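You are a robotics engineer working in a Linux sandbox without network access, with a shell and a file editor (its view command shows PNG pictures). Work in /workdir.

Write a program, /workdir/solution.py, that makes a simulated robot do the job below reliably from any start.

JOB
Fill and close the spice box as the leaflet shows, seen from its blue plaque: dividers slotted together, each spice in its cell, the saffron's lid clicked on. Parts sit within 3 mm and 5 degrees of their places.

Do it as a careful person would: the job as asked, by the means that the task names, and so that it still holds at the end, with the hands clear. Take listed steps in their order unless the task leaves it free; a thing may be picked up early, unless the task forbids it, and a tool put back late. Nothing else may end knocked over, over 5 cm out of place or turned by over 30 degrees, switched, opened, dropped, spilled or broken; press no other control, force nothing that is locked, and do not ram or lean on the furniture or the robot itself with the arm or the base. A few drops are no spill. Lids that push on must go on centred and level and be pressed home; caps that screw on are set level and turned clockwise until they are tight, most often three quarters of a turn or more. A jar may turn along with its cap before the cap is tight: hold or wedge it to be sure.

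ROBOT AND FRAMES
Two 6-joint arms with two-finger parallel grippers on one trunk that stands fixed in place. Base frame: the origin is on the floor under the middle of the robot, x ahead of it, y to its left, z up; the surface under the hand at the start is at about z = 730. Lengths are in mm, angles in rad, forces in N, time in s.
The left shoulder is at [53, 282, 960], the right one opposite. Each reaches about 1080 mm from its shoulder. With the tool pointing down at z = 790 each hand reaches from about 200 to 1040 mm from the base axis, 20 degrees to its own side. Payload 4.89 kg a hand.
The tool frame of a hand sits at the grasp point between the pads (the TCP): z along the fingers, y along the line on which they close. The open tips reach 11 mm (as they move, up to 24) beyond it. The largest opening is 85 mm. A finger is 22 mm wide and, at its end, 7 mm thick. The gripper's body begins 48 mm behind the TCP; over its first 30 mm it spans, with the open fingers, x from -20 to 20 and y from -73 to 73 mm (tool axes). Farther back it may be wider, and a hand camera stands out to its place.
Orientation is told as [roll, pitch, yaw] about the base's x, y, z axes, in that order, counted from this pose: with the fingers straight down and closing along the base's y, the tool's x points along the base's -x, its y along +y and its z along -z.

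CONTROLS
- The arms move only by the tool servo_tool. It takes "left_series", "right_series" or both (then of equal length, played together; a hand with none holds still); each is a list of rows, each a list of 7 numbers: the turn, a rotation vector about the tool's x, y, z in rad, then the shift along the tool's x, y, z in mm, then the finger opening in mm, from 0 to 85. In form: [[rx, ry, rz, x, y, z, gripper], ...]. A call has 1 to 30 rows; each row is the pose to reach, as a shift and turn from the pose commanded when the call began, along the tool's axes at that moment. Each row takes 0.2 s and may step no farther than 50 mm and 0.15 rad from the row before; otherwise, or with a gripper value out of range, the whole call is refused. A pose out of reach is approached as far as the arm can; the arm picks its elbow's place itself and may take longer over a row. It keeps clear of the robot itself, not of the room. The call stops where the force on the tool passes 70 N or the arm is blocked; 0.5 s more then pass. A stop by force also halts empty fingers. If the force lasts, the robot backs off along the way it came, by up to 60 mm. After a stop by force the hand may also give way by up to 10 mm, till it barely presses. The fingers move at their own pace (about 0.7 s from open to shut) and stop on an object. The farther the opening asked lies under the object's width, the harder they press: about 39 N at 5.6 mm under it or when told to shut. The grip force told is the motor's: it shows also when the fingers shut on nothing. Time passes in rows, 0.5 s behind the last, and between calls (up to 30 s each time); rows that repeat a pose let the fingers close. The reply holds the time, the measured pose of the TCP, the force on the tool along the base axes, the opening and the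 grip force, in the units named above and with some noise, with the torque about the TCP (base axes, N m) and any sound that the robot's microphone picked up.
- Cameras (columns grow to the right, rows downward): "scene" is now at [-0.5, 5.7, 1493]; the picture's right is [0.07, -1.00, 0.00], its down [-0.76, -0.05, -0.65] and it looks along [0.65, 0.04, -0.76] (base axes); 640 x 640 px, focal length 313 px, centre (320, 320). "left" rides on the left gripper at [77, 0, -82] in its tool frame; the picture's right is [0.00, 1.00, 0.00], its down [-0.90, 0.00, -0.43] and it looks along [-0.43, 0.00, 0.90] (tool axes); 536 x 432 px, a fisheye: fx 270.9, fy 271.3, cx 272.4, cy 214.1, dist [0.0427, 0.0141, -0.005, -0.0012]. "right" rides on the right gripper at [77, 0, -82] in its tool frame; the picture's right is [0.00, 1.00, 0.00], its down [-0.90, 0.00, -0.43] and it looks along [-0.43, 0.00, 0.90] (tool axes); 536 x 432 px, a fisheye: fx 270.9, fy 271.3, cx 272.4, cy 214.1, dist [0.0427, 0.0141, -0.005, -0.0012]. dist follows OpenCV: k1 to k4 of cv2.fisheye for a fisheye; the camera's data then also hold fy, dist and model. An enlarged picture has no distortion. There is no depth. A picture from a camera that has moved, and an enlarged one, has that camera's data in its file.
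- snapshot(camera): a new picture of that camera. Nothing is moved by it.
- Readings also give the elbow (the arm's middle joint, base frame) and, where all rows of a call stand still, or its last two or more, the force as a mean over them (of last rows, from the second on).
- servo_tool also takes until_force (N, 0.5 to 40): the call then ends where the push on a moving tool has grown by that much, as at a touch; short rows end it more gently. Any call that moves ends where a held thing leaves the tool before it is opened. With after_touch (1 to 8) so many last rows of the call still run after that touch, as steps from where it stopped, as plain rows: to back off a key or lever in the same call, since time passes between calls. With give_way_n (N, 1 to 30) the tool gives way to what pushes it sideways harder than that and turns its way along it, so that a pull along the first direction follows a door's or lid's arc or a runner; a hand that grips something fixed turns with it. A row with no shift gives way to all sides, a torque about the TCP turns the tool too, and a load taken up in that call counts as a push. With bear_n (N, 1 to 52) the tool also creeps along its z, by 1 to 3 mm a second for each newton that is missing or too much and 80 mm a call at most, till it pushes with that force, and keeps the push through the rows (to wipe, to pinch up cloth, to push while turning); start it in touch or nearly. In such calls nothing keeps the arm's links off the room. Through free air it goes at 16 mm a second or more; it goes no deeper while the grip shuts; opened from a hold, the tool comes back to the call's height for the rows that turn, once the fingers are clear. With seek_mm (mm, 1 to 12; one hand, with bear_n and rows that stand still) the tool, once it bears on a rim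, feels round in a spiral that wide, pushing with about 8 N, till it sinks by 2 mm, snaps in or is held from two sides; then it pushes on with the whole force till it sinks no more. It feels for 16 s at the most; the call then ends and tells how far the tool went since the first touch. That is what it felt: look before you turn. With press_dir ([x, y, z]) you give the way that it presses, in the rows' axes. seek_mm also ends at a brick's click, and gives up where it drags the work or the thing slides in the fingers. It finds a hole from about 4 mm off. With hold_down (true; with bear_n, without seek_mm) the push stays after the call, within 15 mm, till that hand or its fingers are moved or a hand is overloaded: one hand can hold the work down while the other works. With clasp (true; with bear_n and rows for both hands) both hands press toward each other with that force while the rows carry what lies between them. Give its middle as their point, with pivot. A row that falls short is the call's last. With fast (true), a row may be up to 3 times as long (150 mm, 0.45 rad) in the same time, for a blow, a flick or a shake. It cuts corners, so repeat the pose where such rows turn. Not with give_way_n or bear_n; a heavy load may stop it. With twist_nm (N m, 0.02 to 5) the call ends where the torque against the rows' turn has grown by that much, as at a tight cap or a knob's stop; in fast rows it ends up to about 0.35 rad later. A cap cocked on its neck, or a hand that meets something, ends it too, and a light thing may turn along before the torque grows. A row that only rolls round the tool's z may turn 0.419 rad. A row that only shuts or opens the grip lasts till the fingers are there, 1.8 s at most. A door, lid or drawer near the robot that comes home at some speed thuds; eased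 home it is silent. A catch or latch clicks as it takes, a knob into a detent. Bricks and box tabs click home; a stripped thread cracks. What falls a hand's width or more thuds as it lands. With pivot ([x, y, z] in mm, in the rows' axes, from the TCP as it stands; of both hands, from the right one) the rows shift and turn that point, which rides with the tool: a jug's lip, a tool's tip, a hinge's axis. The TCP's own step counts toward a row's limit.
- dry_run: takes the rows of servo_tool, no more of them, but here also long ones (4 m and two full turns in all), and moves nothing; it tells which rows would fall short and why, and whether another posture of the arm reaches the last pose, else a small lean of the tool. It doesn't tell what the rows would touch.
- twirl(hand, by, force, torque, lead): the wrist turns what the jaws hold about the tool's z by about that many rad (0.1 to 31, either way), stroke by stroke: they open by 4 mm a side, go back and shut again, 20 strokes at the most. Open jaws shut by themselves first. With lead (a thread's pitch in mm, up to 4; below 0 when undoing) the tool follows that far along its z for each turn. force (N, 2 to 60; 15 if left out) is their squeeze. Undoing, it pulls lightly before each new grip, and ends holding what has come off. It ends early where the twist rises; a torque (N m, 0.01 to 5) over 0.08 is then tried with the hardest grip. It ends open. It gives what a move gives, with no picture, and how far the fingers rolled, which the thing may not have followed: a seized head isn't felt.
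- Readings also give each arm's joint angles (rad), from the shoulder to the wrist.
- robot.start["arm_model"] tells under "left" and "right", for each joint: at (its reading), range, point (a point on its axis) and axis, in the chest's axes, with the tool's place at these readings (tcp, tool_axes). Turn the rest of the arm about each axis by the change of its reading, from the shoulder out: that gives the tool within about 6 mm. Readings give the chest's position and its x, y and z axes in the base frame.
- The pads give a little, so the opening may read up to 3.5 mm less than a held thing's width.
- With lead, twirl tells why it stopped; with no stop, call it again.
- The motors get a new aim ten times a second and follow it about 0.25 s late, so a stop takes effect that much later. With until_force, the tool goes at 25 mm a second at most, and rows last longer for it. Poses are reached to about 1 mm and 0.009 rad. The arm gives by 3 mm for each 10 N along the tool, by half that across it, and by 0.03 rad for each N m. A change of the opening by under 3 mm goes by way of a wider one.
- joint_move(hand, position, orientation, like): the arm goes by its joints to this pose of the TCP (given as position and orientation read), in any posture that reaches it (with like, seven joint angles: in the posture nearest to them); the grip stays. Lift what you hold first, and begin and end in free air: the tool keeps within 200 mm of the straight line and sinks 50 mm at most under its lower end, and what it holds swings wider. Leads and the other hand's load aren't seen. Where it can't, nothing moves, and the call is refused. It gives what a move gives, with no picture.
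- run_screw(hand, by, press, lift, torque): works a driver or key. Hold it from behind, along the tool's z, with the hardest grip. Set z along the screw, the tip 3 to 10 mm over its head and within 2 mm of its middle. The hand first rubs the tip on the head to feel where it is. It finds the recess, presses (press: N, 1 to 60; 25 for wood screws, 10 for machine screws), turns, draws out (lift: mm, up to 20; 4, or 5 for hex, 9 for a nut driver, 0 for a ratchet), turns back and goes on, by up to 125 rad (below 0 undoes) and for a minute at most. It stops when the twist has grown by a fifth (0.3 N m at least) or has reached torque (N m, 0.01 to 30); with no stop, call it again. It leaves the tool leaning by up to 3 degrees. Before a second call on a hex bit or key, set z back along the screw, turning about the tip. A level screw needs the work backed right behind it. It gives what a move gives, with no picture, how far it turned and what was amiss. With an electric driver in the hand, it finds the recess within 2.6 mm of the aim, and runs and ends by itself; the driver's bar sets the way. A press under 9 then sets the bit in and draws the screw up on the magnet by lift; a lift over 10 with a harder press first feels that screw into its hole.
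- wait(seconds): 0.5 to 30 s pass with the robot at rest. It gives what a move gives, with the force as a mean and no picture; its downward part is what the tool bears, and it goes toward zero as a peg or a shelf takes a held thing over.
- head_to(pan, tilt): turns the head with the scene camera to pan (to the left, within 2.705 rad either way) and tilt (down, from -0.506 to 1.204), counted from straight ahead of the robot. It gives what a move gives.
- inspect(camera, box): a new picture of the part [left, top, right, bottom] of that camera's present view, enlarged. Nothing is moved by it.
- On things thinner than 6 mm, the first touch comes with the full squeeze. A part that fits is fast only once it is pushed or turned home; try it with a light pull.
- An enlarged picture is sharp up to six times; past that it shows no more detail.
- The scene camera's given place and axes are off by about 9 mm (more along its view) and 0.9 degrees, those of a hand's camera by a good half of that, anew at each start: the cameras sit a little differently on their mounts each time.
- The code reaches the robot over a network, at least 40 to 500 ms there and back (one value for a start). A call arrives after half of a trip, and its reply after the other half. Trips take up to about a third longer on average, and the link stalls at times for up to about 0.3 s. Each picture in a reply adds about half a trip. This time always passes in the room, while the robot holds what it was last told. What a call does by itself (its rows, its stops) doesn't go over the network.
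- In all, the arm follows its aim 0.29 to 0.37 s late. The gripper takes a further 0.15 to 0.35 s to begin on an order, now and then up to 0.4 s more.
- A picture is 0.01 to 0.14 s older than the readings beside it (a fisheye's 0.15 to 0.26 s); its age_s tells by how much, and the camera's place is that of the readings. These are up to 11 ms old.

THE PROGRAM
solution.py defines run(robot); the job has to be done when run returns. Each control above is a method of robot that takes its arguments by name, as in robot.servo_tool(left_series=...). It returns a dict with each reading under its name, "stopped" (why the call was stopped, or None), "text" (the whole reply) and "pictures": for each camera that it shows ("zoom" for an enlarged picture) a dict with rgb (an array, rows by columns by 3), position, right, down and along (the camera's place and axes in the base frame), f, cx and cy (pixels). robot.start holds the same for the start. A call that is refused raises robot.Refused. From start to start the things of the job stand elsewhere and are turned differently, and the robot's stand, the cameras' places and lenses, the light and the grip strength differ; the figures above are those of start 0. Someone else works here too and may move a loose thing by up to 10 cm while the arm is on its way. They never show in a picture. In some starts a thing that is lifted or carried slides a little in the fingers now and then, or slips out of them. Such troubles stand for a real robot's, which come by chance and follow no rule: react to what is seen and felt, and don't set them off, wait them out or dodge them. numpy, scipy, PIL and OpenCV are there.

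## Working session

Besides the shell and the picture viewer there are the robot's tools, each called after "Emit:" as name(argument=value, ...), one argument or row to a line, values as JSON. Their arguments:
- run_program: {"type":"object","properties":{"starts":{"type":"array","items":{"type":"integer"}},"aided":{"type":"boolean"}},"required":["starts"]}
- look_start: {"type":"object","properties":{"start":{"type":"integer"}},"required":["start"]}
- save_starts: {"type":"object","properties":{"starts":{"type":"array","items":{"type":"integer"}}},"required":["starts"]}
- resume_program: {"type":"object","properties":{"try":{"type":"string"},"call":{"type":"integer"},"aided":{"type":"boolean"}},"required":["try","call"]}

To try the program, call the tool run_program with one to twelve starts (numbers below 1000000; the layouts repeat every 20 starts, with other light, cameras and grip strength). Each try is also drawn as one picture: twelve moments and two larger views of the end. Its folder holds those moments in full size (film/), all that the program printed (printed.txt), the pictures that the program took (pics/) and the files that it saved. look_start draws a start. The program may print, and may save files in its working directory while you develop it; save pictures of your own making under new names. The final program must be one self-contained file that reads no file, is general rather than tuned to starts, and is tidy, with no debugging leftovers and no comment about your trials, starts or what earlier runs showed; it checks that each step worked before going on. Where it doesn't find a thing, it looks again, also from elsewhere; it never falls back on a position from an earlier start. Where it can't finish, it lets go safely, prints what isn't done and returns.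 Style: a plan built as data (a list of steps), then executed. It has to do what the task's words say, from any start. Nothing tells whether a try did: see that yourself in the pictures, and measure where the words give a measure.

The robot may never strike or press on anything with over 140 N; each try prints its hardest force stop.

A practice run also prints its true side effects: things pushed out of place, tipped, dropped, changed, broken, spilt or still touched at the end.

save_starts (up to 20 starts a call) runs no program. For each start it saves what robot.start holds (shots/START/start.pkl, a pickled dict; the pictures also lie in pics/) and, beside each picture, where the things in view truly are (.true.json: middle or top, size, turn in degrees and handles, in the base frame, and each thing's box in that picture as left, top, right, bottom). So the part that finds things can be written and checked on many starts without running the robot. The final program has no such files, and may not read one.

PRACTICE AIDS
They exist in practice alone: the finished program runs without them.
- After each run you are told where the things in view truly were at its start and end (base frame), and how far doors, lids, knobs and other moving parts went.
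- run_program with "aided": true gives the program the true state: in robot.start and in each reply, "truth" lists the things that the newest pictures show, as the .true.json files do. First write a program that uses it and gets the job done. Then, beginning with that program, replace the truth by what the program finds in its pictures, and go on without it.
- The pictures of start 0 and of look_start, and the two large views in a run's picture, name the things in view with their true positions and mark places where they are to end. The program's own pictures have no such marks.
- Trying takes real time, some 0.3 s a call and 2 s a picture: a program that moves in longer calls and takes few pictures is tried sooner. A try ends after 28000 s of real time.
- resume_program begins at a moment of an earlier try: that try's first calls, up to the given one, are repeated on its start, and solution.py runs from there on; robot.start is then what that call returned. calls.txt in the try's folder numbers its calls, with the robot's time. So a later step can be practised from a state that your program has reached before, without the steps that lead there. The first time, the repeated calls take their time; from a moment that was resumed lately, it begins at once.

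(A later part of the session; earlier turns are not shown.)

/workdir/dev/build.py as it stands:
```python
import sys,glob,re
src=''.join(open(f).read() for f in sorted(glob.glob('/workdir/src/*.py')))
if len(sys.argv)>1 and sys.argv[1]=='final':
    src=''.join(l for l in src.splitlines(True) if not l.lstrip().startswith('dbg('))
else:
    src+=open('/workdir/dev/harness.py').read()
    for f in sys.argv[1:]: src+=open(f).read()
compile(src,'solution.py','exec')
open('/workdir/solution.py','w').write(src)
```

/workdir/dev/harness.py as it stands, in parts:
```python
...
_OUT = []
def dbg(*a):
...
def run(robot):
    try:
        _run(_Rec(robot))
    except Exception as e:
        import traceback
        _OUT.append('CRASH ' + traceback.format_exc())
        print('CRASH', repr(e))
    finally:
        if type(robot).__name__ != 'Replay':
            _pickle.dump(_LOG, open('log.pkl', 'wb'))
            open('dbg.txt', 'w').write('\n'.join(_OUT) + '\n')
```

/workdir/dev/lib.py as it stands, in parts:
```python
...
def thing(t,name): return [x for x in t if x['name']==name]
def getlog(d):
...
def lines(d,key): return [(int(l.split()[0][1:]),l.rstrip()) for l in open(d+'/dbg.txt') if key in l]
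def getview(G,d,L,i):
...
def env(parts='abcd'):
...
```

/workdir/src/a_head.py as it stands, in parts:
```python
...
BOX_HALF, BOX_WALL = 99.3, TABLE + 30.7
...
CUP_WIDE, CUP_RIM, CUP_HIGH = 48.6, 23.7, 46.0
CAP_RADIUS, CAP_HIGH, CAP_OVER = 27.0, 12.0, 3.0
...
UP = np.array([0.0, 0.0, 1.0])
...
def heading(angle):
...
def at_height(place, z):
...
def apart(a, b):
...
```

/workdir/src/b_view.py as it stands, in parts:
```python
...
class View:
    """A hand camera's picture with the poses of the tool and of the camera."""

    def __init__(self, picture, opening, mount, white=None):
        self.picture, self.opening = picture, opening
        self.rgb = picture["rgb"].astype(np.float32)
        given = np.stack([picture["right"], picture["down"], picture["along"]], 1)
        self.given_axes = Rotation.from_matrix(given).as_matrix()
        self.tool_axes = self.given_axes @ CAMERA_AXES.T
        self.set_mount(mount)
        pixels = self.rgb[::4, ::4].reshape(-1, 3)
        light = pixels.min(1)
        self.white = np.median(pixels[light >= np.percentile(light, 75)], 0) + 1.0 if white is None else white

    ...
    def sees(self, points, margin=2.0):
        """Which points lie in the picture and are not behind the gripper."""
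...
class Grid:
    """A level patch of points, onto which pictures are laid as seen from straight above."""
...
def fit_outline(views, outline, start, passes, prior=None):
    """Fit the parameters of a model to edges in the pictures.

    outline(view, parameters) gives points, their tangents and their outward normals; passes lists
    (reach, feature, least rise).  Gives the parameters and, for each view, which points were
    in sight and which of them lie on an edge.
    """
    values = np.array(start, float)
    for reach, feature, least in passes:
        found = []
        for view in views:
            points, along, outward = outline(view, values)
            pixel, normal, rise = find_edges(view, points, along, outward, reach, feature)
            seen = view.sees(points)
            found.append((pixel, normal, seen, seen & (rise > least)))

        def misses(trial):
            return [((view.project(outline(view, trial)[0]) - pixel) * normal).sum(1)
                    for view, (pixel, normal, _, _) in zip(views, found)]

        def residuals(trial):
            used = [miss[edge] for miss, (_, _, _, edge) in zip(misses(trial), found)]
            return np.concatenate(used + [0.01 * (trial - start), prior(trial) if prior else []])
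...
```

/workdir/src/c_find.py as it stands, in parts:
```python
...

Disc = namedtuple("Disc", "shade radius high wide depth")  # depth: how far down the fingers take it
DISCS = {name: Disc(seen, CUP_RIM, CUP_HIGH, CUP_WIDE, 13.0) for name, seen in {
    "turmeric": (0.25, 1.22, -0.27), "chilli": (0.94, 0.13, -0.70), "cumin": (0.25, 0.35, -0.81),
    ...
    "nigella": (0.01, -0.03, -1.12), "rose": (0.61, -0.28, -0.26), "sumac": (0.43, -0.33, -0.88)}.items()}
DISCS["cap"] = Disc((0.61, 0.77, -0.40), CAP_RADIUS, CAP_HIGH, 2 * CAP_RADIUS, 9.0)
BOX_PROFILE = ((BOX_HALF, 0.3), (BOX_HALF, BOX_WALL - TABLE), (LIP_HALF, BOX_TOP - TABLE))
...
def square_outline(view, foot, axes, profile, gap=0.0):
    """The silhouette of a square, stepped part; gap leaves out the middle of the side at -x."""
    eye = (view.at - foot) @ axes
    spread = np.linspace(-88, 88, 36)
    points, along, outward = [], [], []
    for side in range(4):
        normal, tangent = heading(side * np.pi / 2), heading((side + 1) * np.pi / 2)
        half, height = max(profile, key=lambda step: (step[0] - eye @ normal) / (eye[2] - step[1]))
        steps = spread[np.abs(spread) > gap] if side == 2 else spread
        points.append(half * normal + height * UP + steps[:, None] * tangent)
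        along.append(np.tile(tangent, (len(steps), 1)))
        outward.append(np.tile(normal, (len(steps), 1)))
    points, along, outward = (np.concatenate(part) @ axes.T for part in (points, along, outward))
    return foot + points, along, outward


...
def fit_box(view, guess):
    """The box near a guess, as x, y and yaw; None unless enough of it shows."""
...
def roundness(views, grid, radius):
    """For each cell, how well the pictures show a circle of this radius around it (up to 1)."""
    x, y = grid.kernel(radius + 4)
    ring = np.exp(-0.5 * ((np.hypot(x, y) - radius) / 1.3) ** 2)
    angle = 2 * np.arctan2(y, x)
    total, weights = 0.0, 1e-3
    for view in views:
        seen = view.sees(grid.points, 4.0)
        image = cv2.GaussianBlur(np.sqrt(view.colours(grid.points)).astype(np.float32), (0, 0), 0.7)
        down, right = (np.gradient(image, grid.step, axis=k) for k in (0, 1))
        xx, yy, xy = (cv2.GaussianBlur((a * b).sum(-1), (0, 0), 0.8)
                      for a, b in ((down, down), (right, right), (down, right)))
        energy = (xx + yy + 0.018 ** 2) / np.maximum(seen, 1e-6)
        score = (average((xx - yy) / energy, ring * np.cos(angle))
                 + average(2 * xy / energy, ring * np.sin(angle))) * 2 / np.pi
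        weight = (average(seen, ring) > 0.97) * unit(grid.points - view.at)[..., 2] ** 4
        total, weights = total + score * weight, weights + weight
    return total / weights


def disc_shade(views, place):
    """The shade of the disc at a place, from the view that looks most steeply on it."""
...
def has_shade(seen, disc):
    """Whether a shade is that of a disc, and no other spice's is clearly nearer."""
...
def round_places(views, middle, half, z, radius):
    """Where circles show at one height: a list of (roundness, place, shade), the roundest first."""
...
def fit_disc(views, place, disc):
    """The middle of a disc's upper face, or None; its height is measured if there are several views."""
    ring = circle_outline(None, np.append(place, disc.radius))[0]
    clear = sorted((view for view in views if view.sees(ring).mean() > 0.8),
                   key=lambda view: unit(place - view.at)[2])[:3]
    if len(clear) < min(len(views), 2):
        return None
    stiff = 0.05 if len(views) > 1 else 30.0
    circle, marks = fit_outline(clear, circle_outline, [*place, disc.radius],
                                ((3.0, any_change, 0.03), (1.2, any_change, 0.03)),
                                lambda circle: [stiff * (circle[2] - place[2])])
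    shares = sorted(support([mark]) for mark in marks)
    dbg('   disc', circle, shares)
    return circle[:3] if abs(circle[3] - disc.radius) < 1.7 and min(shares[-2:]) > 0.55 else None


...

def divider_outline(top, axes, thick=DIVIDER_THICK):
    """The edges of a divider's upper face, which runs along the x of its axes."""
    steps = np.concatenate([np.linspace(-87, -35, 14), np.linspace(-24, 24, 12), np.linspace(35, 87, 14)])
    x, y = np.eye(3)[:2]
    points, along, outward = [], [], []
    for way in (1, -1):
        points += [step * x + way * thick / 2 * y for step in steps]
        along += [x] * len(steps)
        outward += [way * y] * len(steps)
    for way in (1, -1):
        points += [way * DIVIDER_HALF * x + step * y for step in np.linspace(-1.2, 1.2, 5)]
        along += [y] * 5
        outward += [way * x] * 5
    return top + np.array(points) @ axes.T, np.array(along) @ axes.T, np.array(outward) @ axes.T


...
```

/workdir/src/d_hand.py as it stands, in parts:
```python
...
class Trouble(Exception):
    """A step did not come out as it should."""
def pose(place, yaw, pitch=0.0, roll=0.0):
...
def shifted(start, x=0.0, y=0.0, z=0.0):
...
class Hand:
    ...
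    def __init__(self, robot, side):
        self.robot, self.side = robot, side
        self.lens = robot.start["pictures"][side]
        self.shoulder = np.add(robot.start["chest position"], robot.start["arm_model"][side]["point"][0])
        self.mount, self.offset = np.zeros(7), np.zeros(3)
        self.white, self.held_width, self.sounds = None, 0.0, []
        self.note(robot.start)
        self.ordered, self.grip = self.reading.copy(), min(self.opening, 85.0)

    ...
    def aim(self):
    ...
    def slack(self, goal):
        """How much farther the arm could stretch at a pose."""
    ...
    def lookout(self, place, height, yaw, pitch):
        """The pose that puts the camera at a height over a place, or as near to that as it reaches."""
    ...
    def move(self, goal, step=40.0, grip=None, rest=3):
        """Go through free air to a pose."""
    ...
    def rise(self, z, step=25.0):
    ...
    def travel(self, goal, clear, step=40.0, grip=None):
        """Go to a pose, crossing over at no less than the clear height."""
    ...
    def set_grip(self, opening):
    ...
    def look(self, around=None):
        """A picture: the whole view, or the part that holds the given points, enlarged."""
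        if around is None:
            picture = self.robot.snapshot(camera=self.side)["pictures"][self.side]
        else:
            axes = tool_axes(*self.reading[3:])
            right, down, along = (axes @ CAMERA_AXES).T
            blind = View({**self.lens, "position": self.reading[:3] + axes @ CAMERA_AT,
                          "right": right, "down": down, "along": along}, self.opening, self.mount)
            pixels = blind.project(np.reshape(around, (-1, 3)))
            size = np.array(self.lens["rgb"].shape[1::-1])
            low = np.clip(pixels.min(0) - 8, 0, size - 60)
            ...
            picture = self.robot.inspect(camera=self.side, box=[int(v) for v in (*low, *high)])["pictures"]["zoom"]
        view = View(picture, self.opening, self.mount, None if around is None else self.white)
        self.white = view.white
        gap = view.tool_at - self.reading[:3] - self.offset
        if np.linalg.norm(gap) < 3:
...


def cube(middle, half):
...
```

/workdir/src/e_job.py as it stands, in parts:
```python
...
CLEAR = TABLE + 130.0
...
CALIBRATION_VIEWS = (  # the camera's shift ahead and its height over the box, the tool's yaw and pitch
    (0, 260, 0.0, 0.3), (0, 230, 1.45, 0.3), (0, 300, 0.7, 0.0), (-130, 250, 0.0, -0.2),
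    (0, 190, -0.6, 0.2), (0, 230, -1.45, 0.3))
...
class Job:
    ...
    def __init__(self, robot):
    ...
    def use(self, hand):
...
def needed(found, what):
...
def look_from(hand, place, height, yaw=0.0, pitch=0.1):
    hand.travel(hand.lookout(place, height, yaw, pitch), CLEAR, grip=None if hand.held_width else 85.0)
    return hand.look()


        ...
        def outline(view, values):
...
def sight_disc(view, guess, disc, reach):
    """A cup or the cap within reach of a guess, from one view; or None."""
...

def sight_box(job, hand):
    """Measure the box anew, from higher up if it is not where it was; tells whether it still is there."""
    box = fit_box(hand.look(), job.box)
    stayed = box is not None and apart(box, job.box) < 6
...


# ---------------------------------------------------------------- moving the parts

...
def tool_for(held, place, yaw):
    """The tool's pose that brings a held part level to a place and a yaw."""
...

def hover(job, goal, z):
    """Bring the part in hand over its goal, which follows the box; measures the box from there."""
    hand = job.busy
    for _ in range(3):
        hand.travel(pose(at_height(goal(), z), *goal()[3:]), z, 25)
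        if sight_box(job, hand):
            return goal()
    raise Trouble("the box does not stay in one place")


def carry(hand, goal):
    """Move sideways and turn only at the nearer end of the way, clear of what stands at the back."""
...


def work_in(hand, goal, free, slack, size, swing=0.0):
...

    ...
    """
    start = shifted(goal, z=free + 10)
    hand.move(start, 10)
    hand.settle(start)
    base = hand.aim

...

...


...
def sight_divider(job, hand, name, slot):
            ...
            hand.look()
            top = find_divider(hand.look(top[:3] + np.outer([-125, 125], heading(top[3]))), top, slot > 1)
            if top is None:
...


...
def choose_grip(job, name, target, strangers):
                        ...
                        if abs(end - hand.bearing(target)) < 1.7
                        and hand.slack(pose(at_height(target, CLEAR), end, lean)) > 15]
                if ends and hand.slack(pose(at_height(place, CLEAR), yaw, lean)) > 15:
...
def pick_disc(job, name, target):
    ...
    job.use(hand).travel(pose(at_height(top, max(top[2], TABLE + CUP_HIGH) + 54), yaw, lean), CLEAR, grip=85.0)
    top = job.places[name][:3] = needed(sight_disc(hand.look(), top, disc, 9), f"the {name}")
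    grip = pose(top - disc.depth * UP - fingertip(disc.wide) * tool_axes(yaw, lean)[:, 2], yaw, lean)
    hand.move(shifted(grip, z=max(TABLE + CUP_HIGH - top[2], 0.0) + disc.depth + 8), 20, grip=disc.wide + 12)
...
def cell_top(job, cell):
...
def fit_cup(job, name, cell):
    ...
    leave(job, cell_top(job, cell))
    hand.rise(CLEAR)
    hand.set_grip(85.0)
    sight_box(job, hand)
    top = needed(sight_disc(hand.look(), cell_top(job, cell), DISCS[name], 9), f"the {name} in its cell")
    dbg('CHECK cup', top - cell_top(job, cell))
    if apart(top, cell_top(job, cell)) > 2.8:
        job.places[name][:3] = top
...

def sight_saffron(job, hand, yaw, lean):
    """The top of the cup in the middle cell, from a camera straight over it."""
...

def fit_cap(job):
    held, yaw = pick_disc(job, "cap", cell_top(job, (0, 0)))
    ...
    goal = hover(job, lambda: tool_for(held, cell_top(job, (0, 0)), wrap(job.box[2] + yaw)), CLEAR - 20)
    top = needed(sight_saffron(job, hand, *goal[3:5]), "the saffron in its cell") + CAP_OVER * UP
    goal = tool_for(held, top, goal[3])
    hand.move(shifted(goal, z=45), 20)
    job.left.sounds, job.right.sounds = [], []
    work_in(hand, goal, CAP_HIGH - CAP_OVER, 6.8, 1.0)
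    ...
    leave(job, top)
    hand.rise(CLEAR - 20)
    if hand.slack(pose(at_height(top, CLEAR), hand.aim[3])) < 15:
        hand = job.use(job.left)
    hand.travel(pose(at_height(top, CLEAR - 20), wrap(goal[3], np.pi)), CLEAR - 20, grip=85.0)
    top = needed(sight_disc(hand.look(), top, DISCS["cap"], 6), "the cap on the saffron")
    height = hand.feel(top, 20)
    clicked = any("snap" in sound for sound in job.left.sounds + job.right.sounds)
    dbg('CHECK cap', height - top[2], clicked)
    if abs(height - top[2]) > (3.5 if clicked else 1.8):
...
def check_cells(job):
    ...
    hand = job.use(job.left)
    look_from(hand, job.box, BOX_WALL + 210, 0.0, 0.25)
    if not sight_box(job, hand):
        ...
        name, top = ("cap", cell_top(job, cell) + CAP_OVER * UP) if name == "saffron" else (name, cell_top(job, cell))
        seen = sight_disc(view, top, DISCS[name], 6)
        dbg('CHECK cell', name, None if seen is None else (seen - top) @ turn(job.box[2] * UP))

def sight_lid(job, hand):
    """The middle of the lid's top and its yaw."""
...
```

View /workdir/tmp/m.png

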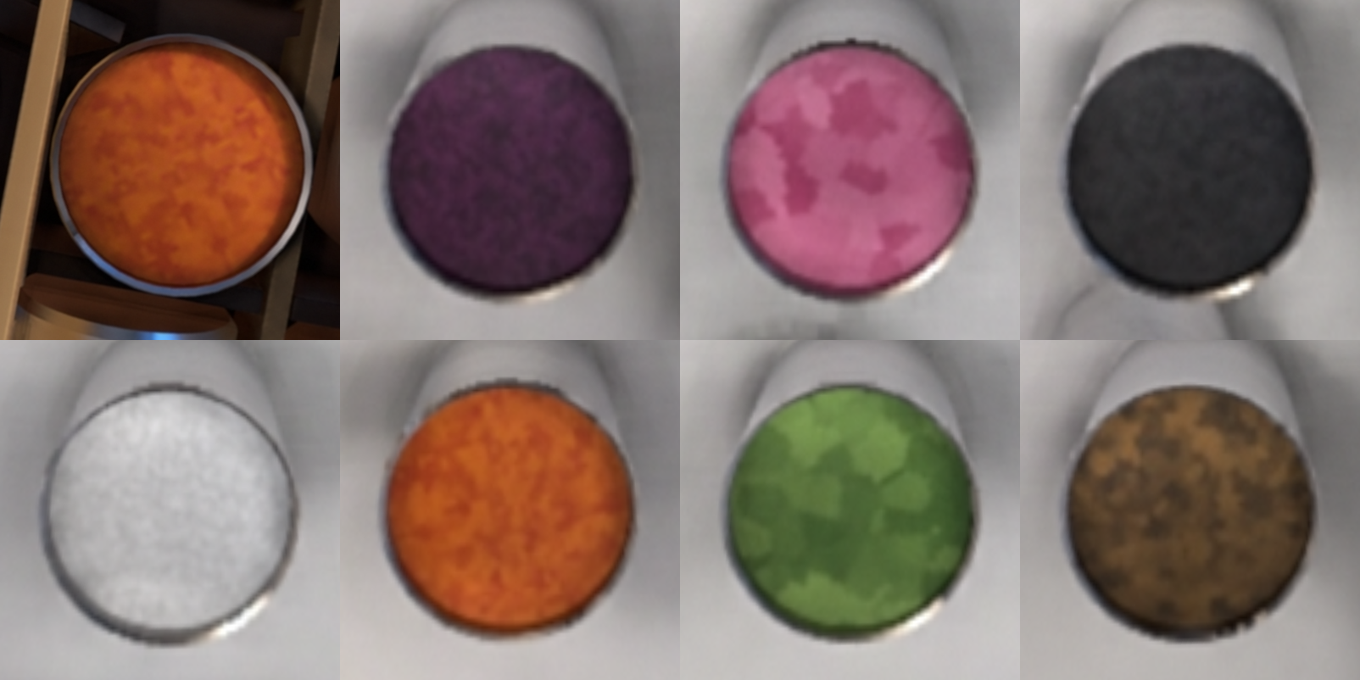

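```bash
cd /workdir && python3 - <<'E'
p='src/d_hand.py';s=open(p).read()
s=s.replace("self.white, self.held_width, self.sounds = None, 0.0, []","self.held_width, self.sounds = 0.0, []")
s=s.replace('''        view = View(picture, self.opening, self.mount, None if around is None else self.white)
        self.white = view.white
''','''        view = View(picture, self.opening, self.mount)
''')
open(p,'w').write(s)

p='src/b_view.py';s=open(p).read()
s=s.replace("def __init__(self, picture, opening, mount, white=None):","def __init__(self, picture, opening, mount):")
s=s.replace(" + 1.0 if white is None else white"," + 1.0")
s=s.replace("            seen = view.sees(points)\n            found","            seen = view.sees(points) & outward.any(1)\n            found")
s=s.replace('''    outline(view, parameters) gives points, their tangents and their outward normals; passes lists
    (reach, feature, least rise).  Gives the parameters and, for each view, which points were
    in sight and which of them lie on an edge.''','''    outline(view, parameters) gives points, their tangents and their outward normals (zero where a
    point is of no use); passes lists (reach, feature, least rise).  Gives the parameters and, for
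    each view, which points were in sight and which of them lie on an edge.''')
open(p,'w').write(s)

p='src/c_find.py';s=open(p).read()
s=s.replace('''    """The silhouette of a square, stepped part; gap leaves out the middle of the side at -x."""''','''    """The silhouette of a square, stepped part; gap leaves out the middle of the side at -x.

    A side seen at a grazing angle mirrors the table, so that its outline is of no use.
    """''')
s=s.replace("        outward.append(np.tile(normal, (len(steps), 1)))","        grazing = 0.0 < (eye @ normal - half) / eye[2] < 0.4\n        outward.append(np.tile(normal * (not grazing), (len(steps), 1)))")
s=s.replace("/ 1.3) ** 2)","/ grid.step) ** 2)").replace("energy = (xx + yy + 0.018 ** 2)","energy = (xx + yy + 0.0004 / grid.step)")
s=s.replace("min(shares[-2:]) > 0.55 else None","min(shares[-2:]) > (0.55 if len(views) > 1 else 0.4) else None")
s=s.replace('''Disc = namedtuple("Disc", "shade radius high wide depth")  # depth: how far down the fingers take it
DISCS = {name: Disc(seen, CUP_RIM, CUP_HIGH, CUP_WIDE, 13.0)''','''# edges: the radii that show from close by; depth: how far down the fingers take it
Disc = namedtuple("Disc", "shade radius edges high wide depth")
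DISCS = {name: Disc(seen, CUP_RIM, (23.05, 24.75), CUP_HIGH, CUP_WIDE, 13.0)''')
s=s.replace("CAP_RADIUS, CAP_HIGH, 2 * CAP_RADIUS, 9.0)","CAP_RADIUS, (CAP_RADIUS,), CAP_HIGH, 2 * CAP_RADIUS, 9.0)")
s=s.replace('''def divider_outline(''','''def centre_disc(view, top, disc):
    """The middle of a disc's top to a fraction of a mm, from an enlarged view."""
    grid = Grid(top, disc.radius + 7, top[2], 0.25)
    score = sum(roundness([view], grid, radius) for radius in disc.edges)
    score[np.linalg.norm(grid.points - top, axis=-1) > 2.5] = -1.0
    dbg('   centre', top, grid.points.reshape(-1, 3)[score.argmax()] - top, score.max())
    return grid.points.reshape(-1, 3)[score.argmax()]


def divider_outline(''')
open(p,'w').write(s)

p='src/e_job.py';s=open(p).read()
s=s.replace("(-130, 250, 0.0, -0.2)","(-85, 250, 0.0, -0.2)")
s=s.replace("            hand.look()\n            top = find_divider","            top = find_divider")
s=s.replace('''def sight_box(job, hand):''','''def measure_disc(hand, guess, name):
    """Where exactly a cup or the cap is that should be close below the camera."""
    disc = DISCS[name]
    top = needed(sight_disc(hand.look(), guess, disc, 9), f"the {name}")
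    return centre_disc(hand.look(cube(top, [disc.radius + 5, disc.radius + 5, 0])), top, disc)


def sight_box(job, hand):''')
a=s.index('def hover(');b=s.index('def carry(')
s=s[:a]+'''def hover(job, goal, z):
    """Measure the box from over its middle, with a part in hand; gives its goal, which follows the box."""
    hand = job.busy
    for _ in range(3):
        hand.travel(pose(at_height(job.box, z), *goal()[3:]), z, 25)
        if sight_box(job, hand):
            return goal()
    raise Trouble("the box does not stay in one place")


'''+s[b:]
s=s.replace('''    start = shifted(goal, z=free + 10)
    hand.move(start, 10)
''','''    start = shifted(goal, z=free + 10)
    hand.travel(start, hand.aim[2], 15)
''')
s=s.replace('''                        and hand.slack(pose(at_height(target, CLEAR), end, lean)) > 15]''','''                        and all(hand.slack(pose(at_height(spot, CLEAR), end, lean)) > 15 for spot in (target, job.box))]''')
s=s.replace('''needed(sight_disc(hand.look(), top, disc, 9), f"the {name}")
    grip''','''measure_disc(hand, top, name)
    grip''')
s=s.replace('''    hand.rise(CLEAR)
    hand.set_grip(85.0)
    sight_box(job, hand)
    top = needed(sight_disc(hand.look(), cell_top(job, cell), DISCS[name], 9), f"the {name} in its cell")
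''','''    hand.rise(CLEAR - 20)
    hand.move(hand.lookout(cell_top(job, cell) - 45 * heading(goal[3]), CLEAR + 80, *goal[3:5]), grip=85.0)
    top = measure_disc(hand, cell_top(job, cell), name)
''')
s=s.replace("if apart(top, cell_top(job, cell)) > 2.8:","if apart(top, cell_top(job, cell)) > 2.4:")
a=s.index('def sight_saffron');b=s.index('def fit_cap')
s=s[:a]+s[b:]
s=s.replace('''    top = needed(sight_saffron(job, hand, *goal[3:5]), "the saffron in its cell") + CAP_OVER * UP
    goal = tool_for(held, top, goal[3])
    hand.move(shifted(goal, z=45), 20)
''','''    hand.move(hand.lookout(job.box - 15 * heading(goal[3]), CLEAR + 80, *goal[3:5]), 25)
    top = measure_disc(hand, cell_top(job, (0, 0)), "saffron") + CAP_OVER * UP
    goal = tool_for(held, top, goal[3])
''')
s=s.replace('''    top = needed(sight_disc(hand.look(), top, DISCS["cap"], 6), "the cap on the saffron")
''','''    top = measure_disc(hand, top, "cap")
''')
s=s.replace("dbg('CHECK cap', height - top[2], clicked)","dbg('CHECK cap', height - top[2], clicked, top - cell_top(job, (0, 0)))")
s=s.replace("BOX_WALL + 210, 0.0, 0.25)","BOX_WALL + 220)")
s=s.replace('''    look_from(hand, job.box, BOX_WALL + 220)
    if not sight_box(job, hand):
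        look_from(hand, job.box, BOX_WALL + 220)
    view = hand.look()
''','''    view = look_at_box(job, hand)
''')
s=s.replace('''        look_from(hand, job.box, BOX_WALL + 220)
        sight_box(job, hand)
''','''        look_at_box(job, hand)
''')
s=s.replace('''def sight_box(job, hand):
    """Measure the box anew, from higher up if it is not where it was; tells whether it still is there."""
    box = fit_box(hand.look(), job.box)''','''def sight_box(job, hand, view):
    """Measure the box anew, from higher up if it is not where it was; tells whether it still is there."""
    box = fit_box(view, job.box)''')
s=s.replace("        if sight_box(job, hand):\n            return goal()","        if sight_box(job, hand, hand.look()):\n            return goal()")
s=s.replace('''# ---------------------------------------------------------------- moving the parts''','''def look_at_box(job, hand):
    """A picture from over the middle of the box, which is measured anew."""
    for _ in range(3):
        view = look_from(hand, job.box, BOX_WALL + 220)
        if sight_box(job, hand, view):
            return view
    raise Trouble("the box does not stay in one place")


# ---------------------------------------------------------------- moving the parts''')
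open(p,'w').write(s)
p='dev/harness.py';s=open(p).read()
s=s.replace("    finally:\n","    finally:\n        import time\n        _OUT.append(f'CPU {time.process_time():.0f}')\n")
open(p,'w').write(s)
E
python3 dev/build.py; cat > dev/t_c.py <<'E'
import sys,time;sys.path.insert(0,'dev')
from lib import *
G=env('abcde');globals().update(G);G['dbg']=lambda *a:print('    ',*a)
d='runs/012_start24';L=getlog(d);i0=lines(d,'STEP fit_cap')[0][0]
i=[i for i in range(i0,len(L)) if L[i][0]=='inspect'][0]
v=getview(G,d,L,i);t=thing(L[i][2]['truth'],'saffron cup')[0];t0=time.time()
centre_disc(v,at_height(t['centre'],783.),DISCS['saffron']);print(time.time()-t0)
d='runs/014_start33';L=getlog(d);v=getview(G,d,L,421)
print(sight_disc(v,np.array([800,233,783.]),DISCS['nigella'],6),round_places([v],[800,233],6,783,CUP_RIM))
for i in (329,339,287): print(fit_box(getview(G,d,L,i),np.array([733,181,-.115])))
E
python3 dev/t_c.py
```

```text
        centre [596. 145. 783.] [-0.95  2.05  0.  ] 1.955850006925485
0.2533409595489502
        disc [797.03 229.2  783.    25.13] [np.float64(0.39436619718309857)]
None [(np.float64(0.43229744174193635), array([796.8, 227.3, 783. ]), array([-0.  , -0.02, -1.31], dtype=float32))]
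        square [745.12 189.32  -0.12] 0.4117647058823529 6
None
        square [745.02 190.79  -0.14] 0.3584905660377358 9
None
        square [732.67 180.95  -0.11] 0.7326732673267327 27
[732.67 180.95  -0.11]
```

```bash
cd /workdir && python3 - <<'E'
p='src/c_find.py';s=open(p).read()
a=s.index('def centre_disc');b=s.index('def divider_outline')
s=s[:a]+'''def centre_disc(view, guess, disc, reach):
    """The middle of a disc's top to a fraction of a mm, from an enlarged view; None if not within reach."""
    grid = Grid(guess, disc.radius + reach + 4, guess[2], 0.3)
    score = np.mean([roundness([view], grid, radius) for radius in disc.edges], 0)
    score[np.linalg.norm(grid.points - guess, axis=-1) > reach] = 0.0
    dbg('   centre', guess, grid.points.reshape(-1, 3)[score.argmax()] - guess, score.max())
    return grid.points.reshape(-1, 3)[score.argmax()] if score.max() > 0.4 else None


'''+s[b:]
open(p,'w').write(s)
p='src/e_job.py';s=open(p).read()
a=s.index('def measure_disc');b=s.index('def sight_box')
s=s[:a]+'''def measure_disc(hand, guess, name):
    """Where exactly a cup or the cap is that should be close below the camera."""
    disc = DISCS[name]
    top = centre_disc(hand.look(cube(guess, [disc.radius + 8, disc.radius + 8, 0])), guess, disc, 7)
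    if top is None or not has_shade(disc_shade([hand.look()], top), disc):
        raise Trouble(f"the {name} is not where it should be")
    return top


'''+s[b:]
a=s.index("        seen = sight_disc(view, top, DISCS[name], 6)");b=s.index('def sight_lid')
s=s[:a]+'''        dbg('CHECK cell', name, has_shade(disc_shade([view], top), DISCS[name]), disc_shade([view], top) - DISCS[name].shade)


'''+s[b:]
open(p,'w').write(s)
E
python3 dev/build.py
```

```text
(no output)
```

Emit:
run_program(
  starts=[34,35,36,37,38,39,42,43],
  aided=true,
)

```text
start 34: the program ran to its end; ended at 181 s after 77 calls; force stops 0; side effects: none; picture: runs/015_start34/film.png
truly, at the start (base frame, mm): spice box middle [657.0, -8.0, 748.0], turned -87.0 degrees; dark divider middle [604.0, 207.0, 750.0], turned -86.0 degrees; dark divider middle [634.0, 209.0, 750.0], turned -86.0 degrees; pale divider middle [664.0, 211.0, 750.0], turned -86.0 degrees; pale divider middle [694.0, 213.0, 750.0], turned -86.0 degrees; turmeric cup middle [695.0, -432.0, 753.0], turned -44.0 degrees; chilli cup middle [544.0, -381.0, 753.0], turned 1.0 degrees; cumin cup middle [752.0, -259.0, 753.0], turned -18.0 degrees; cardamom cup middle [503.0, -122.0, 753.0], turned 99.0 degrees; saffron cup middle [795.0, -370.0, 753.0], turned -168.0 degrees; salt cup middle [469.0, 3.0, 753.0], turned -3.0 degrees; nigella cup middle [487.0, -211.0, 753.0], turned -147.0 degrees; rose petal cup middle [677.0, -175.0, 753.0], turned 141.0 degrees; sumac cup middle [631.0, -340.0, 753.0], turned -69.0 degrees; spice box lid middle [840.0, 226.0, 761.0], turned -98.0 degrees; saffron cup lid middle [812.0, -43.0, 736.0], turned 7.0 degrees
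truly, at the end (base frame, mm): spice box middle [657.0, -8.0, 748.0], turned -87.0 degrees; dark divider middle [615.0, 209.0, 747.0], turned -86.0 degrees; dark divider middle [633.0, 209.0, 750.0], turned -86.0 degrees; pale divider middle [663.0, 211.0, 750.0], turned -86.0 degrees; pale divider middle [693.0, 213.0, 750.0], turned -86.0 degrees; turmeric cup middle [695.0, -432.0, 753.0], turned -44.0 degrees; chilli cup middle [544.0, -381.0, 753.0], turned 1.0 degrees; cumin cup middle [752.0, -259.0, 753.0], turned -18.0 degrees; cardamom cup middle [503.0, -122.0, 753.0], turned 99.0 degrees; saffron cup middle [795.0, -370.0, 753.0], turned -168.0 degrees; salt cup middle [469.0, 3.0, 753.0], turned -3.0 degrees; nigella cup middle [487.0, -211.0, 753.0], turned -147.0 degrees; rose petal cup middle [677.0, -175.0, 753.0], turned 141.0 degrees; sumac cup middle [631.0, -340.0, 753.0], turned -69.0 degrees; spice box lid middle [840.0, 226.0, 761.0], turned -98.0 degrees; saffron cup lid middle [812.0, -43.0, 736.0], turned 7.0 degrees
fit the far dark divider: the part slipped out of the fingers
fit the far dark divider: the divider 1 is not to be seen
fit the far dark divider: the divider 1 is not to be seen
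fit the far dark divider: the divider 1 is not to be seen
fit the far dark divider: the divider 1 is not to be seen
Not done: fit the far dark divider; fit the near dark divider; fit the left pale divider; fit the right pale divider; find the spices; put the sumac in its cell; put the rose in its cell; put the nigella in its cell; put the salt in its cell; put the saffron in its cell; put the cardamom in its cell; put the cumin in its cell; put the chilli in its cell; put the turmeric in its cell; click the saffron's lid on; check the cells; close the box

start 35: the program ran to its end; ended at 1074 s after 498 calls; force stops 0; side effects: none; picture: runs/015_start35/film.png
truly, at the start (base frame, mm): spice box middle [556.0, 87.0, 748.0], turned 98.0 degrees; dark divider middle [539.0, 345.0, 750.0], turned -95.0 degrees; dark divider middle [569.0, 343.0, 750.0], turned -95.0 degrees; pale divider middle [598.0, 340.0, 750.0], turned -95.0 degrees; pale divider middle [628.0, 338.0, 750.0], turned -95.0 degrees; turmeric cup middle [561.0, -163.0, 753.0], turned -135.0 degrees; chilli cup middle [874.0, -341.0, 753.0], turned -177.0 degrees; cumin cup middle [729.0, 9.0, 753.0], turned 86.0 degrees; cardamom cup middle [696.0, -119.0, 753.0], turned -6.0 degrees; saffron cup middle [610.0, -344.0, 753.0], turned -133.0 degrees; salt cup middle [694.0, -200.0, 753.0], turned 67.0 degrees; nigella cup middle [790.0, -259.0, 753.0], turned -75.0 degrees; rose petal cup middle [736.0, 90.0, 753.0], turned -140.0 degrees; sumac cup middle [796.0, -11.0, 753.0], turned 4.0 degrees; spice box lid middle [837.0, 327.0, 761.0], turned 109.0 degrees; saffron cup lid middle [825.0, 115.0, 736.0], turned 5.0 degrees
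truly, at the end (base frame, mm): spice box middle [555.0, 88.0, 748.0], turned 98.0 degrees; dark divider middle [525.0, 84.0, 752.0], turned 98.0 degrees; dark divider middle [584.0, 92.0, 752.0], turned 98.0 degrees; pale divider middle [559.0, 59.0, 752.0], turned -172.0 degrees; pale divider middle [551.0, 117.0, 752.0], turned -172.0 degrees; turmeric cup middle [621.0, 38.0, 760.0], turned -172.0 degrees; chilli cup middle [613.0, 98.0, 760.0], turned 146.0 degrees; cumin cup middle [604.0, 155.0, 760.0], turned 49.0 degrees; cardamom cup middle [562.0, 30.0, 760.0], turned -44.0 degrees; saffron cup middle [554.0, 90.0, 760.0], turned -169.0 degrees; salt cup middle [547.0, 147.0, 760.0], turned 65.0 degrees; nigella cup middle [504.0, 22.0, 760.0], turned -113.0 degrees; rose petal cup middle [497.0, 79.0, 760.0], turned -116.0 degrees; sumac cup middle [488.0, 141.0, 760.0], turned -33.0 degrees; spice box lid middle [555.0, 89.0, 791.0], turned 98.0 degrees; saffron cup lid middle [554.0, 90.0, 780.0], turned -31.0 degrees
fit the left pale divider: it does not go in
The box is filled and closed.

start 36: the program ran to its end; ended at 985 s after 504 calls; force stops 0; side effects: none; picture: runs/015_start36/film.png
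truly, at the start (base frame, mm): spice box middle [719.0, 70.0, 748.0], turned -90.0 degrees; dark divider middle [607.0, 305.0, 750.0], turned -79.0 degrees; dark divider middle [636.0, 310.0, 750.0], turned -79.0 degrees; pale divider middle [665.0, 316.0, 750.0], turned -79.0 degrees; pale divider middle [695.0, 321.0, 750.0], turned -79.0 degrees; turmeric cup middle [591.0, -211.0, 753.0], turned 180.0 degrees; chilli cup middle [443.0, -241.0, 753.0], turned 125.0 degrees; cumin cup middle [819.0, -196.0, 753.0], turned 25.0 degrees; cardamom cup middle [711.0, -195.0, 753.0], turned 5.0 degrees; saffron cup middle [743.0, -295.0, 753.0], turned 168.0 degrees; salt cup middle [649.0, -91.0, 753.0], turned -116.0 degrees; nigella cup middle [551.0, 49.0, 753.0], turned 58.0 degrees; rose petal cup middle [872.0, 156.0, 753.0], turned 179.0 degrees; sumac cup middle [499.0, -47.0, 753.0], turned -111.0 degrees; spice box lid middle [908.0, 336.0, 761.0], turned 124.0 degrees; saffron cup lid middle [811.0, -114.0, 736.0], turned 97.0 degrees
truly, at the end (base frame, mm): spice box middle [718.0, 70.0, 748.0], turned -90.0 degrees; dark divider middle [748.0, 70.0, 752.0], turned 90.0 degrees; dark divider middle [690.0, 70.0, 752.0], turned -90.0 degrees; pale divider middle [719.0, 99.0, 752.0], turned 0.0 degrees; pale divider middle [719.0, 40.0, 752.0], turned 0.0 degrees; turmeric cup middle [658.0, 129.0, 760.0], turned 135.0 degrees; chilli cup middle [658.0, 70.0, 760.0], turned 79.0 degrees; cumin cup middle [662.0, 10.0, 760.0], turned 8.0 degrees; cardamom cup middle [719.0, 129.0, 760.0], turned -37.0 degrees; saffron cup middle [721.0, 72.0, 760.0], turned 124.0 degrees; salt cup middle [718.0, 11.0, 760.0], turned -121.0 degrees; nigella cup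 middle [777.0, 129.0, 760.0], turned 12.0 degrees; rose petal cup middle [779.0, 70.0, 760.0], turned -159.0 degrees; sumac cup middle [777.0, 12.0, 760.0], turned -156.0 degrees; spice box lid middle [718.0, 69.0, 791.0], turned 90.0 degrees; saffron cup lid middle [721.0, 72.0, 781.0], turned 64.0 degrees
put the cardamom in its cell: it is not in the middle of its cell
The box is filled and closed.

start 37: the program ran to its end; ended at 1075 s after 526 calls; force stops 0; side effects: none; picture: runs/015_start37/film.png
truly, at the start (base frame, mm): spice box middle [670.0, 197.0, 748.0], turned -89.0 degrees; dark divider middle [512.0, 433.0, 750.0], turned -89.0 degrees; dark divider middle [542.0, 433.0, 750.0], turned -89.0 degrees; pale divider middle [572.0, 434.0, 750.0], turned -89.0 degrees; pale divider middle [602.0, 434.0, 750.0], turned -89.0 degrees; turmeric cup middle [570.0, 41.0, 753.0], turned -81.0 degrees; chilli cup middle [606.0, -112.0, 753.0], turned -80.0 degrees; cumin cup middle [683.0, -141.0, 753.0], turned -87.0 degrees; cardamom cup middle [475.0, 257.0, 753.0], turned -4.0 degrees; saffron cup middle [839.0, -202.0, 753.0], turned 90.0 degrees; salt cup middle [734.0, -30.0, 753.0], turned -44.0 degrees; nigella cup middle [567.0, -205.0, 753.0], turned -34.0 degrees; rose petal cup middle [823.0, 38.0, 753.0], turned 116.0 degrees; sumac cup middle [426.0, -90.0, 753.0], turned 121.0 degrees; spice box lid middle [811.0, 428.0, 761.0], turned -84.0 degrees; saffron cup lid middle [838.0, 174.0, 736.0], turned 92.0 degrees
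truly, at the end (base frame, mm): spice box middle [670.0, 196.0, 748.0], turned -89.0 degrees; dark divider middle [700.0, 197.0, 752.0], turned -89.0 degrees; dark divider middle [641.0, 196.0, 752.0], turned -89.0 degrees; pale divider middle [670.0, 226.0, 752.0], turned 1.0 degrees; pale divider middle [671.0, 167.0, 752.0], turned 1.0 degrees; turmeric cup middle [609.0, 253.0, 760.0], turned -57.0 degrees; chilli cup middle [611.0, 195.0, 760.0], turned -123.0 degrees; cumin cup middle [613.0, 136.0, 760.0], turned -59.0 degrees; cardamom cup middle [669.0, 257.0, 760.0], turned -50.0 degrees; saffron cup middle [670.0, 197.0, 760.0], turned 46.0 degrees; salt cup middle [672.0, 139.0, 760.0], turned -87.0 degrees; nigella cup middle [728.0, 258.0, 760.0], turned -78.0 degrees; rose petal cup middle [730.0, 199.0, 760.0], turned 72.0 degrees; sumac cup middle [730.0, 140.0, 760.0], turned 73.0 degrees; spice box lid middle [671.0, 196.0, 791.0], turned -89.0 degrees; saffron cup lid middle [670.0, 197.0, 780.0], turned 49.0 degrees
fit the near dark divider: the part slipped out of the fingers
put the sumac in its cell: the sumac is not where it should be
put the cardamom in its cell: the part slipped out of the fingers
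put the cumin in its cell: the part slipped out of the fingers
The box is filled and closed.

start 38: the program ran to its end; ended at 1247 s after 561 calls; force stops 0; side effects: none; picture: runs/015_start38/film.png
truly, at the start (base frame, mm): spice box middle [654.0, 127.0, 748.0], turned -8.0 degrees; dark divider middle [480.0, 400.0, 750.0], turned -86.0 degrees; dark divider middle [510.0, 402.0, 750.0], turned -86.0 degrees; pale divider middle [540.0, 404.0, 750.0], turned -86.0 degrees; pale divider middle [570.0, 407.0, 750.0], turned -86.0 degrees; turmeric cup middle [828.0, -276.0, 753.0], turned -93.0 degrees; chilli cup middle [782.0, -150.0, 753.0], turned 156.0 degrees; cumin cup middle [484.0, -147.0, 753.0], turned 105.0 degrees; cardamom cup middle [407.0, 87.0, 753.0], turned -1.0 degrees; saffron cup middle [702.0, -41.0, 753.0], turned 70.0 degrees; salt cup middle [579.0, -76.0, 753.0], turned 24.0 degrees; nigella cup middle [402.0, -18.0, 753.0], turned 68.0 degrees; rose petal cup middle [538.0, -253.0, 753.0], turned 22.0 degrees; sumac cup middle [741.0, -278.0, 753.0], turned 108.0 degrees; spice box lid middle [768.0, 403.0, 761.0], turned -89.0 degrees; saffron cup lid middle [687.0, -136.0, 736.0], turned 178.0 degrees
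truly, at the end (base frame, mm): spice box middle [652.0, 124.0, 748.0], turned -8.0 degrees; dark divider middle [656.0, 154.0, 752.0], turned -8.0 degrees; dark divider middle [648.0, 95.0, 752.0], turned -8.0 degrees; pale divider middle [623.0, 128.0, 752.0], turned 83.0 degrees; pale divider middle [681.0, 121.0, 752.0], turned 83.0 degrees; turmeric cup middle [585.0, 73.0, 760.0], turned -56.0 degrees; chilli cup middle [643.0, 66.0, 760.0], turned -167.0 degrees; cumin cup middle [702.0, 58.0, 760.0], turned 142.0 degrees; cardamom cup middle [593.0, 132.0, 760.0], turned 37.0 degrees; saffron cup middle [652.0, 126.0, 760.0], turned 73.0 degrees; salt cup middle [709.0, 117.0, 760.0], turned 62.0 degrees; nigella cup middle [600.0, 191.0, 760.0], turned 105.0 degrees; rose petal cup middle [659.0, 183.0, 760.0], turned 59.0 degrees; sumac cup middle [717.0, 176.0, 760.0], turned 146.0 degrees; spice box lid middle [652.0, 125.0, 791.0], turned -97.0 degrees; saffron cup lid middle [652.0, 126.0, 780.0], turned -145.0 degrees
fit the near dark divider: it does not go in
fit the left pale divider: it does not go in
fit the right pale divider: it does not go in
The box is filled and closed.

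start 39: the program ran to its end; ended at 834 s after 418 calls; force stops 0; side effects: none; picture: runs/015_start39/film.png
truly, at the start (base frame, mm): spice box middle [720.0, 52.0, 748.0], turned -89.0 degrees; dark divider middle [601.0, 361.0, 750.0], turned -96.0 degrees; dark divider middle [630.0, 358.0, 750.0], turned -96.0 degrees; pale divider middle [660.0, 355.0, 750.0], turned -96.0 degrees; pale divider middle [690.0, 352.0, 750.0], turned -96.0 degrees; turmeric cup middle [706.0, -292.0, 753.0], turned -56.0 degrees; chilli cup middle [922.0, -294.0, 753.0], turned 143.0 degrees; cumin cup middle [693.0, -129.0, 753.0], turned 142.0 degrees; cardamom cup middle [560.0, 180.0, 753.0], turned -58.0 degrees; saffron cup middle [794.0, -110.0, 753.0], turned 72.0 degrees; salt cup middle [449.0, -44.0, 753.0], turned 175.0 degrees; nigella cup middle [526.0, -157.0, 753.0], turned -174.0 degrees; rose petal cup middle [574.0, -11.0, 753.0], turned -97.0 degrees; sumac cup middle [538.0, 70.0, 753.0], turned 83.0 degrees; spice box lid middle [930.0, 336.0, 761.0], turned -60.0 degrees; saffron cup lid middle [874.0, -6.0, 736.0], turned -91.0 degrees
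truly, at the end (base frame, mm): spice box middle [722.0, 52.0, 748.0], turned -89.0 degrees; dark divider middle [752.0, 53.0, 752.0], turned 90.0 degrees; dark divider middle [693.0, 52.0, 752.0], turned 90.0 degrees; pale divider middle [722.0, 82.0, 752.0], turned -179.0 degrees; pale divider middle [722.0, 23.0, 752.0], turned -179.0 degrees; turmeric cup middle [706.0, -292.0, 753.0], turned -56.0 degrees; chilli cup middle [984.0, -291.0, 753.0], turned 142.0 degrees; cumin cup middle [664.0, -8.0, 760.0], turned 99.0 degrees; cardamom cup middle [721.0, 112.0, 760.0], turned -102.0 degrees; saffron cup middle [721.0, 53.0, 760.0], turned 57.0 degrees; salt cup middle [723.0, -6.0, 760.0], turned 131.0 degrees; nigella cup middle [781.0, 113.0, 760.0], turned 142.0 degrees; rose petal cup middle [780.0, 53.0, 760.0], turned -141.0 degrees; sumac cup middle [782.0, -5.0, 760.0], turned 39.0 degrees; spice box lid middle [930.0, 336.0, 761.0], turned -60.0 degrees; saffron cup lid middle [874.0, -6.0, 736.0], turned -91.0 degrees
put the chilli in its cell: the chilli is not where it should be
put the chilli in its cell: the fingers met something
put the chilli in its cell: the fingers met something
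put the chilli in its cell: the fingers met something
put the chilli in its cell: the fingers met something
Not done: put the chilli in its cell; put the turmeric in its cell; click the saffron's lid on; check the cells; close the box

start 42: the program ran to its end; ended at 882 s after 448 calls; force stops 0; side effects: none; picture: runs/015_start42/film.png
truly, at the start (base frame, mm): spice box middle [509.0, 26.0, 748.0], turned -119.0 degrees; dark divider middle [571.0, 335.0, 750.0], turned -106.0 degrees; dark divider middle [600.0, 327.0, 750.0], turned -106.0 degrees; pale divider middle [629.0, 318.0, 750.0], turned -106.0 degrees; pale divider middle [658.0, 310.0, 750.0], turned -106.0 degrees; turmeric cup middle [817.0, -175.0, 753.0], turned 35.0 degrees; chilli cup middle [777.0, -44.0, 753.0], turned 138.0 degrees; cumin cup middle [706.0, 68.0, 753.0], turned -34.0 degrees; cardamom cup middle [726.0, -128.0, 753.0], turned -1.0 degrees; saffron cup middle [786.0, 43.0, 753.0], turned 78.0 degrees; salt cup middle [629.0, -226.0, 753.0], turned -24.0 degrees; nigella cup middle [728.0, -199.0, 753.0], turned -13.0 degrees; rose petal cup middle [713.0, 169.0, 753.0], turned -144.0 degrees; sumac cup middle [441.0, -300.0, 753.0], turned -105.0 degrees; spice box lid middle [887.0, 358.0, 761.0], turned -81.0 degrees; saffron cup lid middle [835.0, 132.0, 736.0], turned -89.0 degrees
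truly, at the end (base frame, mm): spice box middle [509.0, 26.0, 748.0], turned -119.0 degrees; dark divider middle [535.0, 11.0, 752.0], turned -119.0 degrees; dark divider middle [484.0, 40.0, 752.0], turned -119.0 degrees; pale divider middle [524.0, 52.0, 752.0], turned 151.0 degrees; pale divider middle [496.0, 0.0, 752.0], turned 151.0 degrees; turmeric cup middle [486.0, 106.0, 760.0], turned 50.0 degrees; chilli cup middle [457.0, 54.0, 760.0], turned 154.0 degrees; cumin cup middle [427.0, 3.0, 760.0], turned -18.0 degrees; cardamom cup middle [537.0, 76.0, 760.0], turned 15.0 degrees; saffron cup middle [507.0, 26.0, 760.0], turned 77.0 degrees; salt cup middle [480.0, -26.0, 760.0], turned -8.0 degrees; nigella cup middle [587.0, 49.0, 760.0], turned 49.0 degrees; rose petal cup middle [561.0, -4.0, 760.0], turned -128.0 degrees; sumac cup middle [533.0, -55.0, 760.0], turned -89.0 degrees; spice box lid middle [509.0, 26.0, 791.0], turned -119.0 degrees; saffron cup lid middle [507.0, 26.0, 780.0], turned -74.0 degrees
The box is filled and closed.

start 43: the program ran to its end; ended at 1103 s after 530 calls; force stops 0; side effects: none; picture: runs/015_start43/film.png
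truly, at the start (base frame, mm): spice box middle [574.0, -27.0, 748.0], turned -92.0 degrees; dark divider middle [442.0, 244.0, 750.0], turned -111.0 degrees; dark divider middle [470.0, 234.0, 750.0], turned -111.0 degrees; pale divider middle [498.0, 223.0, 750.0], turned -111.0 degrees; pale divider middle [526.0, 212.0, 750.0], turned -111.0 degrees; turmeric cup middle [407.0, -352.0, 753.0], turned 80.0 degrees; chilli cup middle [409.0, -140.0, 753.0], turned -13.0 degrees; cumin cup middle [689.0, -279.0, 753.0], turned 0.0 degrees; cardamom cup middle [405.0, -44.0, 753.0], turned 132.0 degrees; saffron cup middle [507.0, -397.0, 753.0], turned -72.0 degrees; salt cup middle [590.0, -216.0, 753.0], turned 71.0 degrees; nigella cup middle [511.0, -309.0, 753.0], turned -97.0 degrees; rose petal cup middle [705.0, -170.0, 753.0], turned -177.0 degrees; sumac cup middle [322.0, -149.0, 753.0], turned 160.0 degrees; spice box lid middle [728.0, 217.0, 761.0], turned -170.0 degrees; saffron cup lid middle [725.0, 30.0, 736.0], turned 80.0 degrees
truly, at the end (base frame, mm): spice box middle [575.0, -29.0, 748.0], turned -92.0 degrees; dark divider middle [605.0, -30.0, 752.0], turned -92.0 degrees; dark divider middle [546.0, -28.0, 752.0], turned -92.0 degrees; pale divider middle [576.0, 0.0, 752.0], turned 178.0 degrees; pale divider middle [575.0, -58.0, 752.0], turned 178.0 degrees; turmeric cup middle [516.0, 33.0, 760.0], turned 122.0 degrees; chilli cup middle [515.0, -28.0, 760.0], turned 31.0 degrees; cumin cup middle [514.0, -87.0, 760.0], turned 44.0 degrees; cardamom cup middle [576.0, 29.0, 760.0], turned 171.0 degrees; saffron cup middle [576.0, -29.0, 760.0], turned -26.0 degrees; salt cup middle [574.0, -89.0, 760.0], turned 115.0 degrees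; nigella cup middle [635.0, 27.0, 760.0], turned -71.0 degrees; rose petal cup middle [634.0, -30.0, 760.0], turned -129.0 degrees; sumac cup middle [633.0, -90.0, 760.0], turned -156.0 degrees; spice box lid middle [575.0, -28.0, 791.0], turned 178.0 degrees; saffron cup lid middle [576.0, -29.0, 780.0], turned 38.0 degrees
fit the left pale divider: it does not go in
fit the left pale divider: the part slipped out of the fingers
put the saffron in its cell: the saffron is not where it should be
The box is filled and closed.
```

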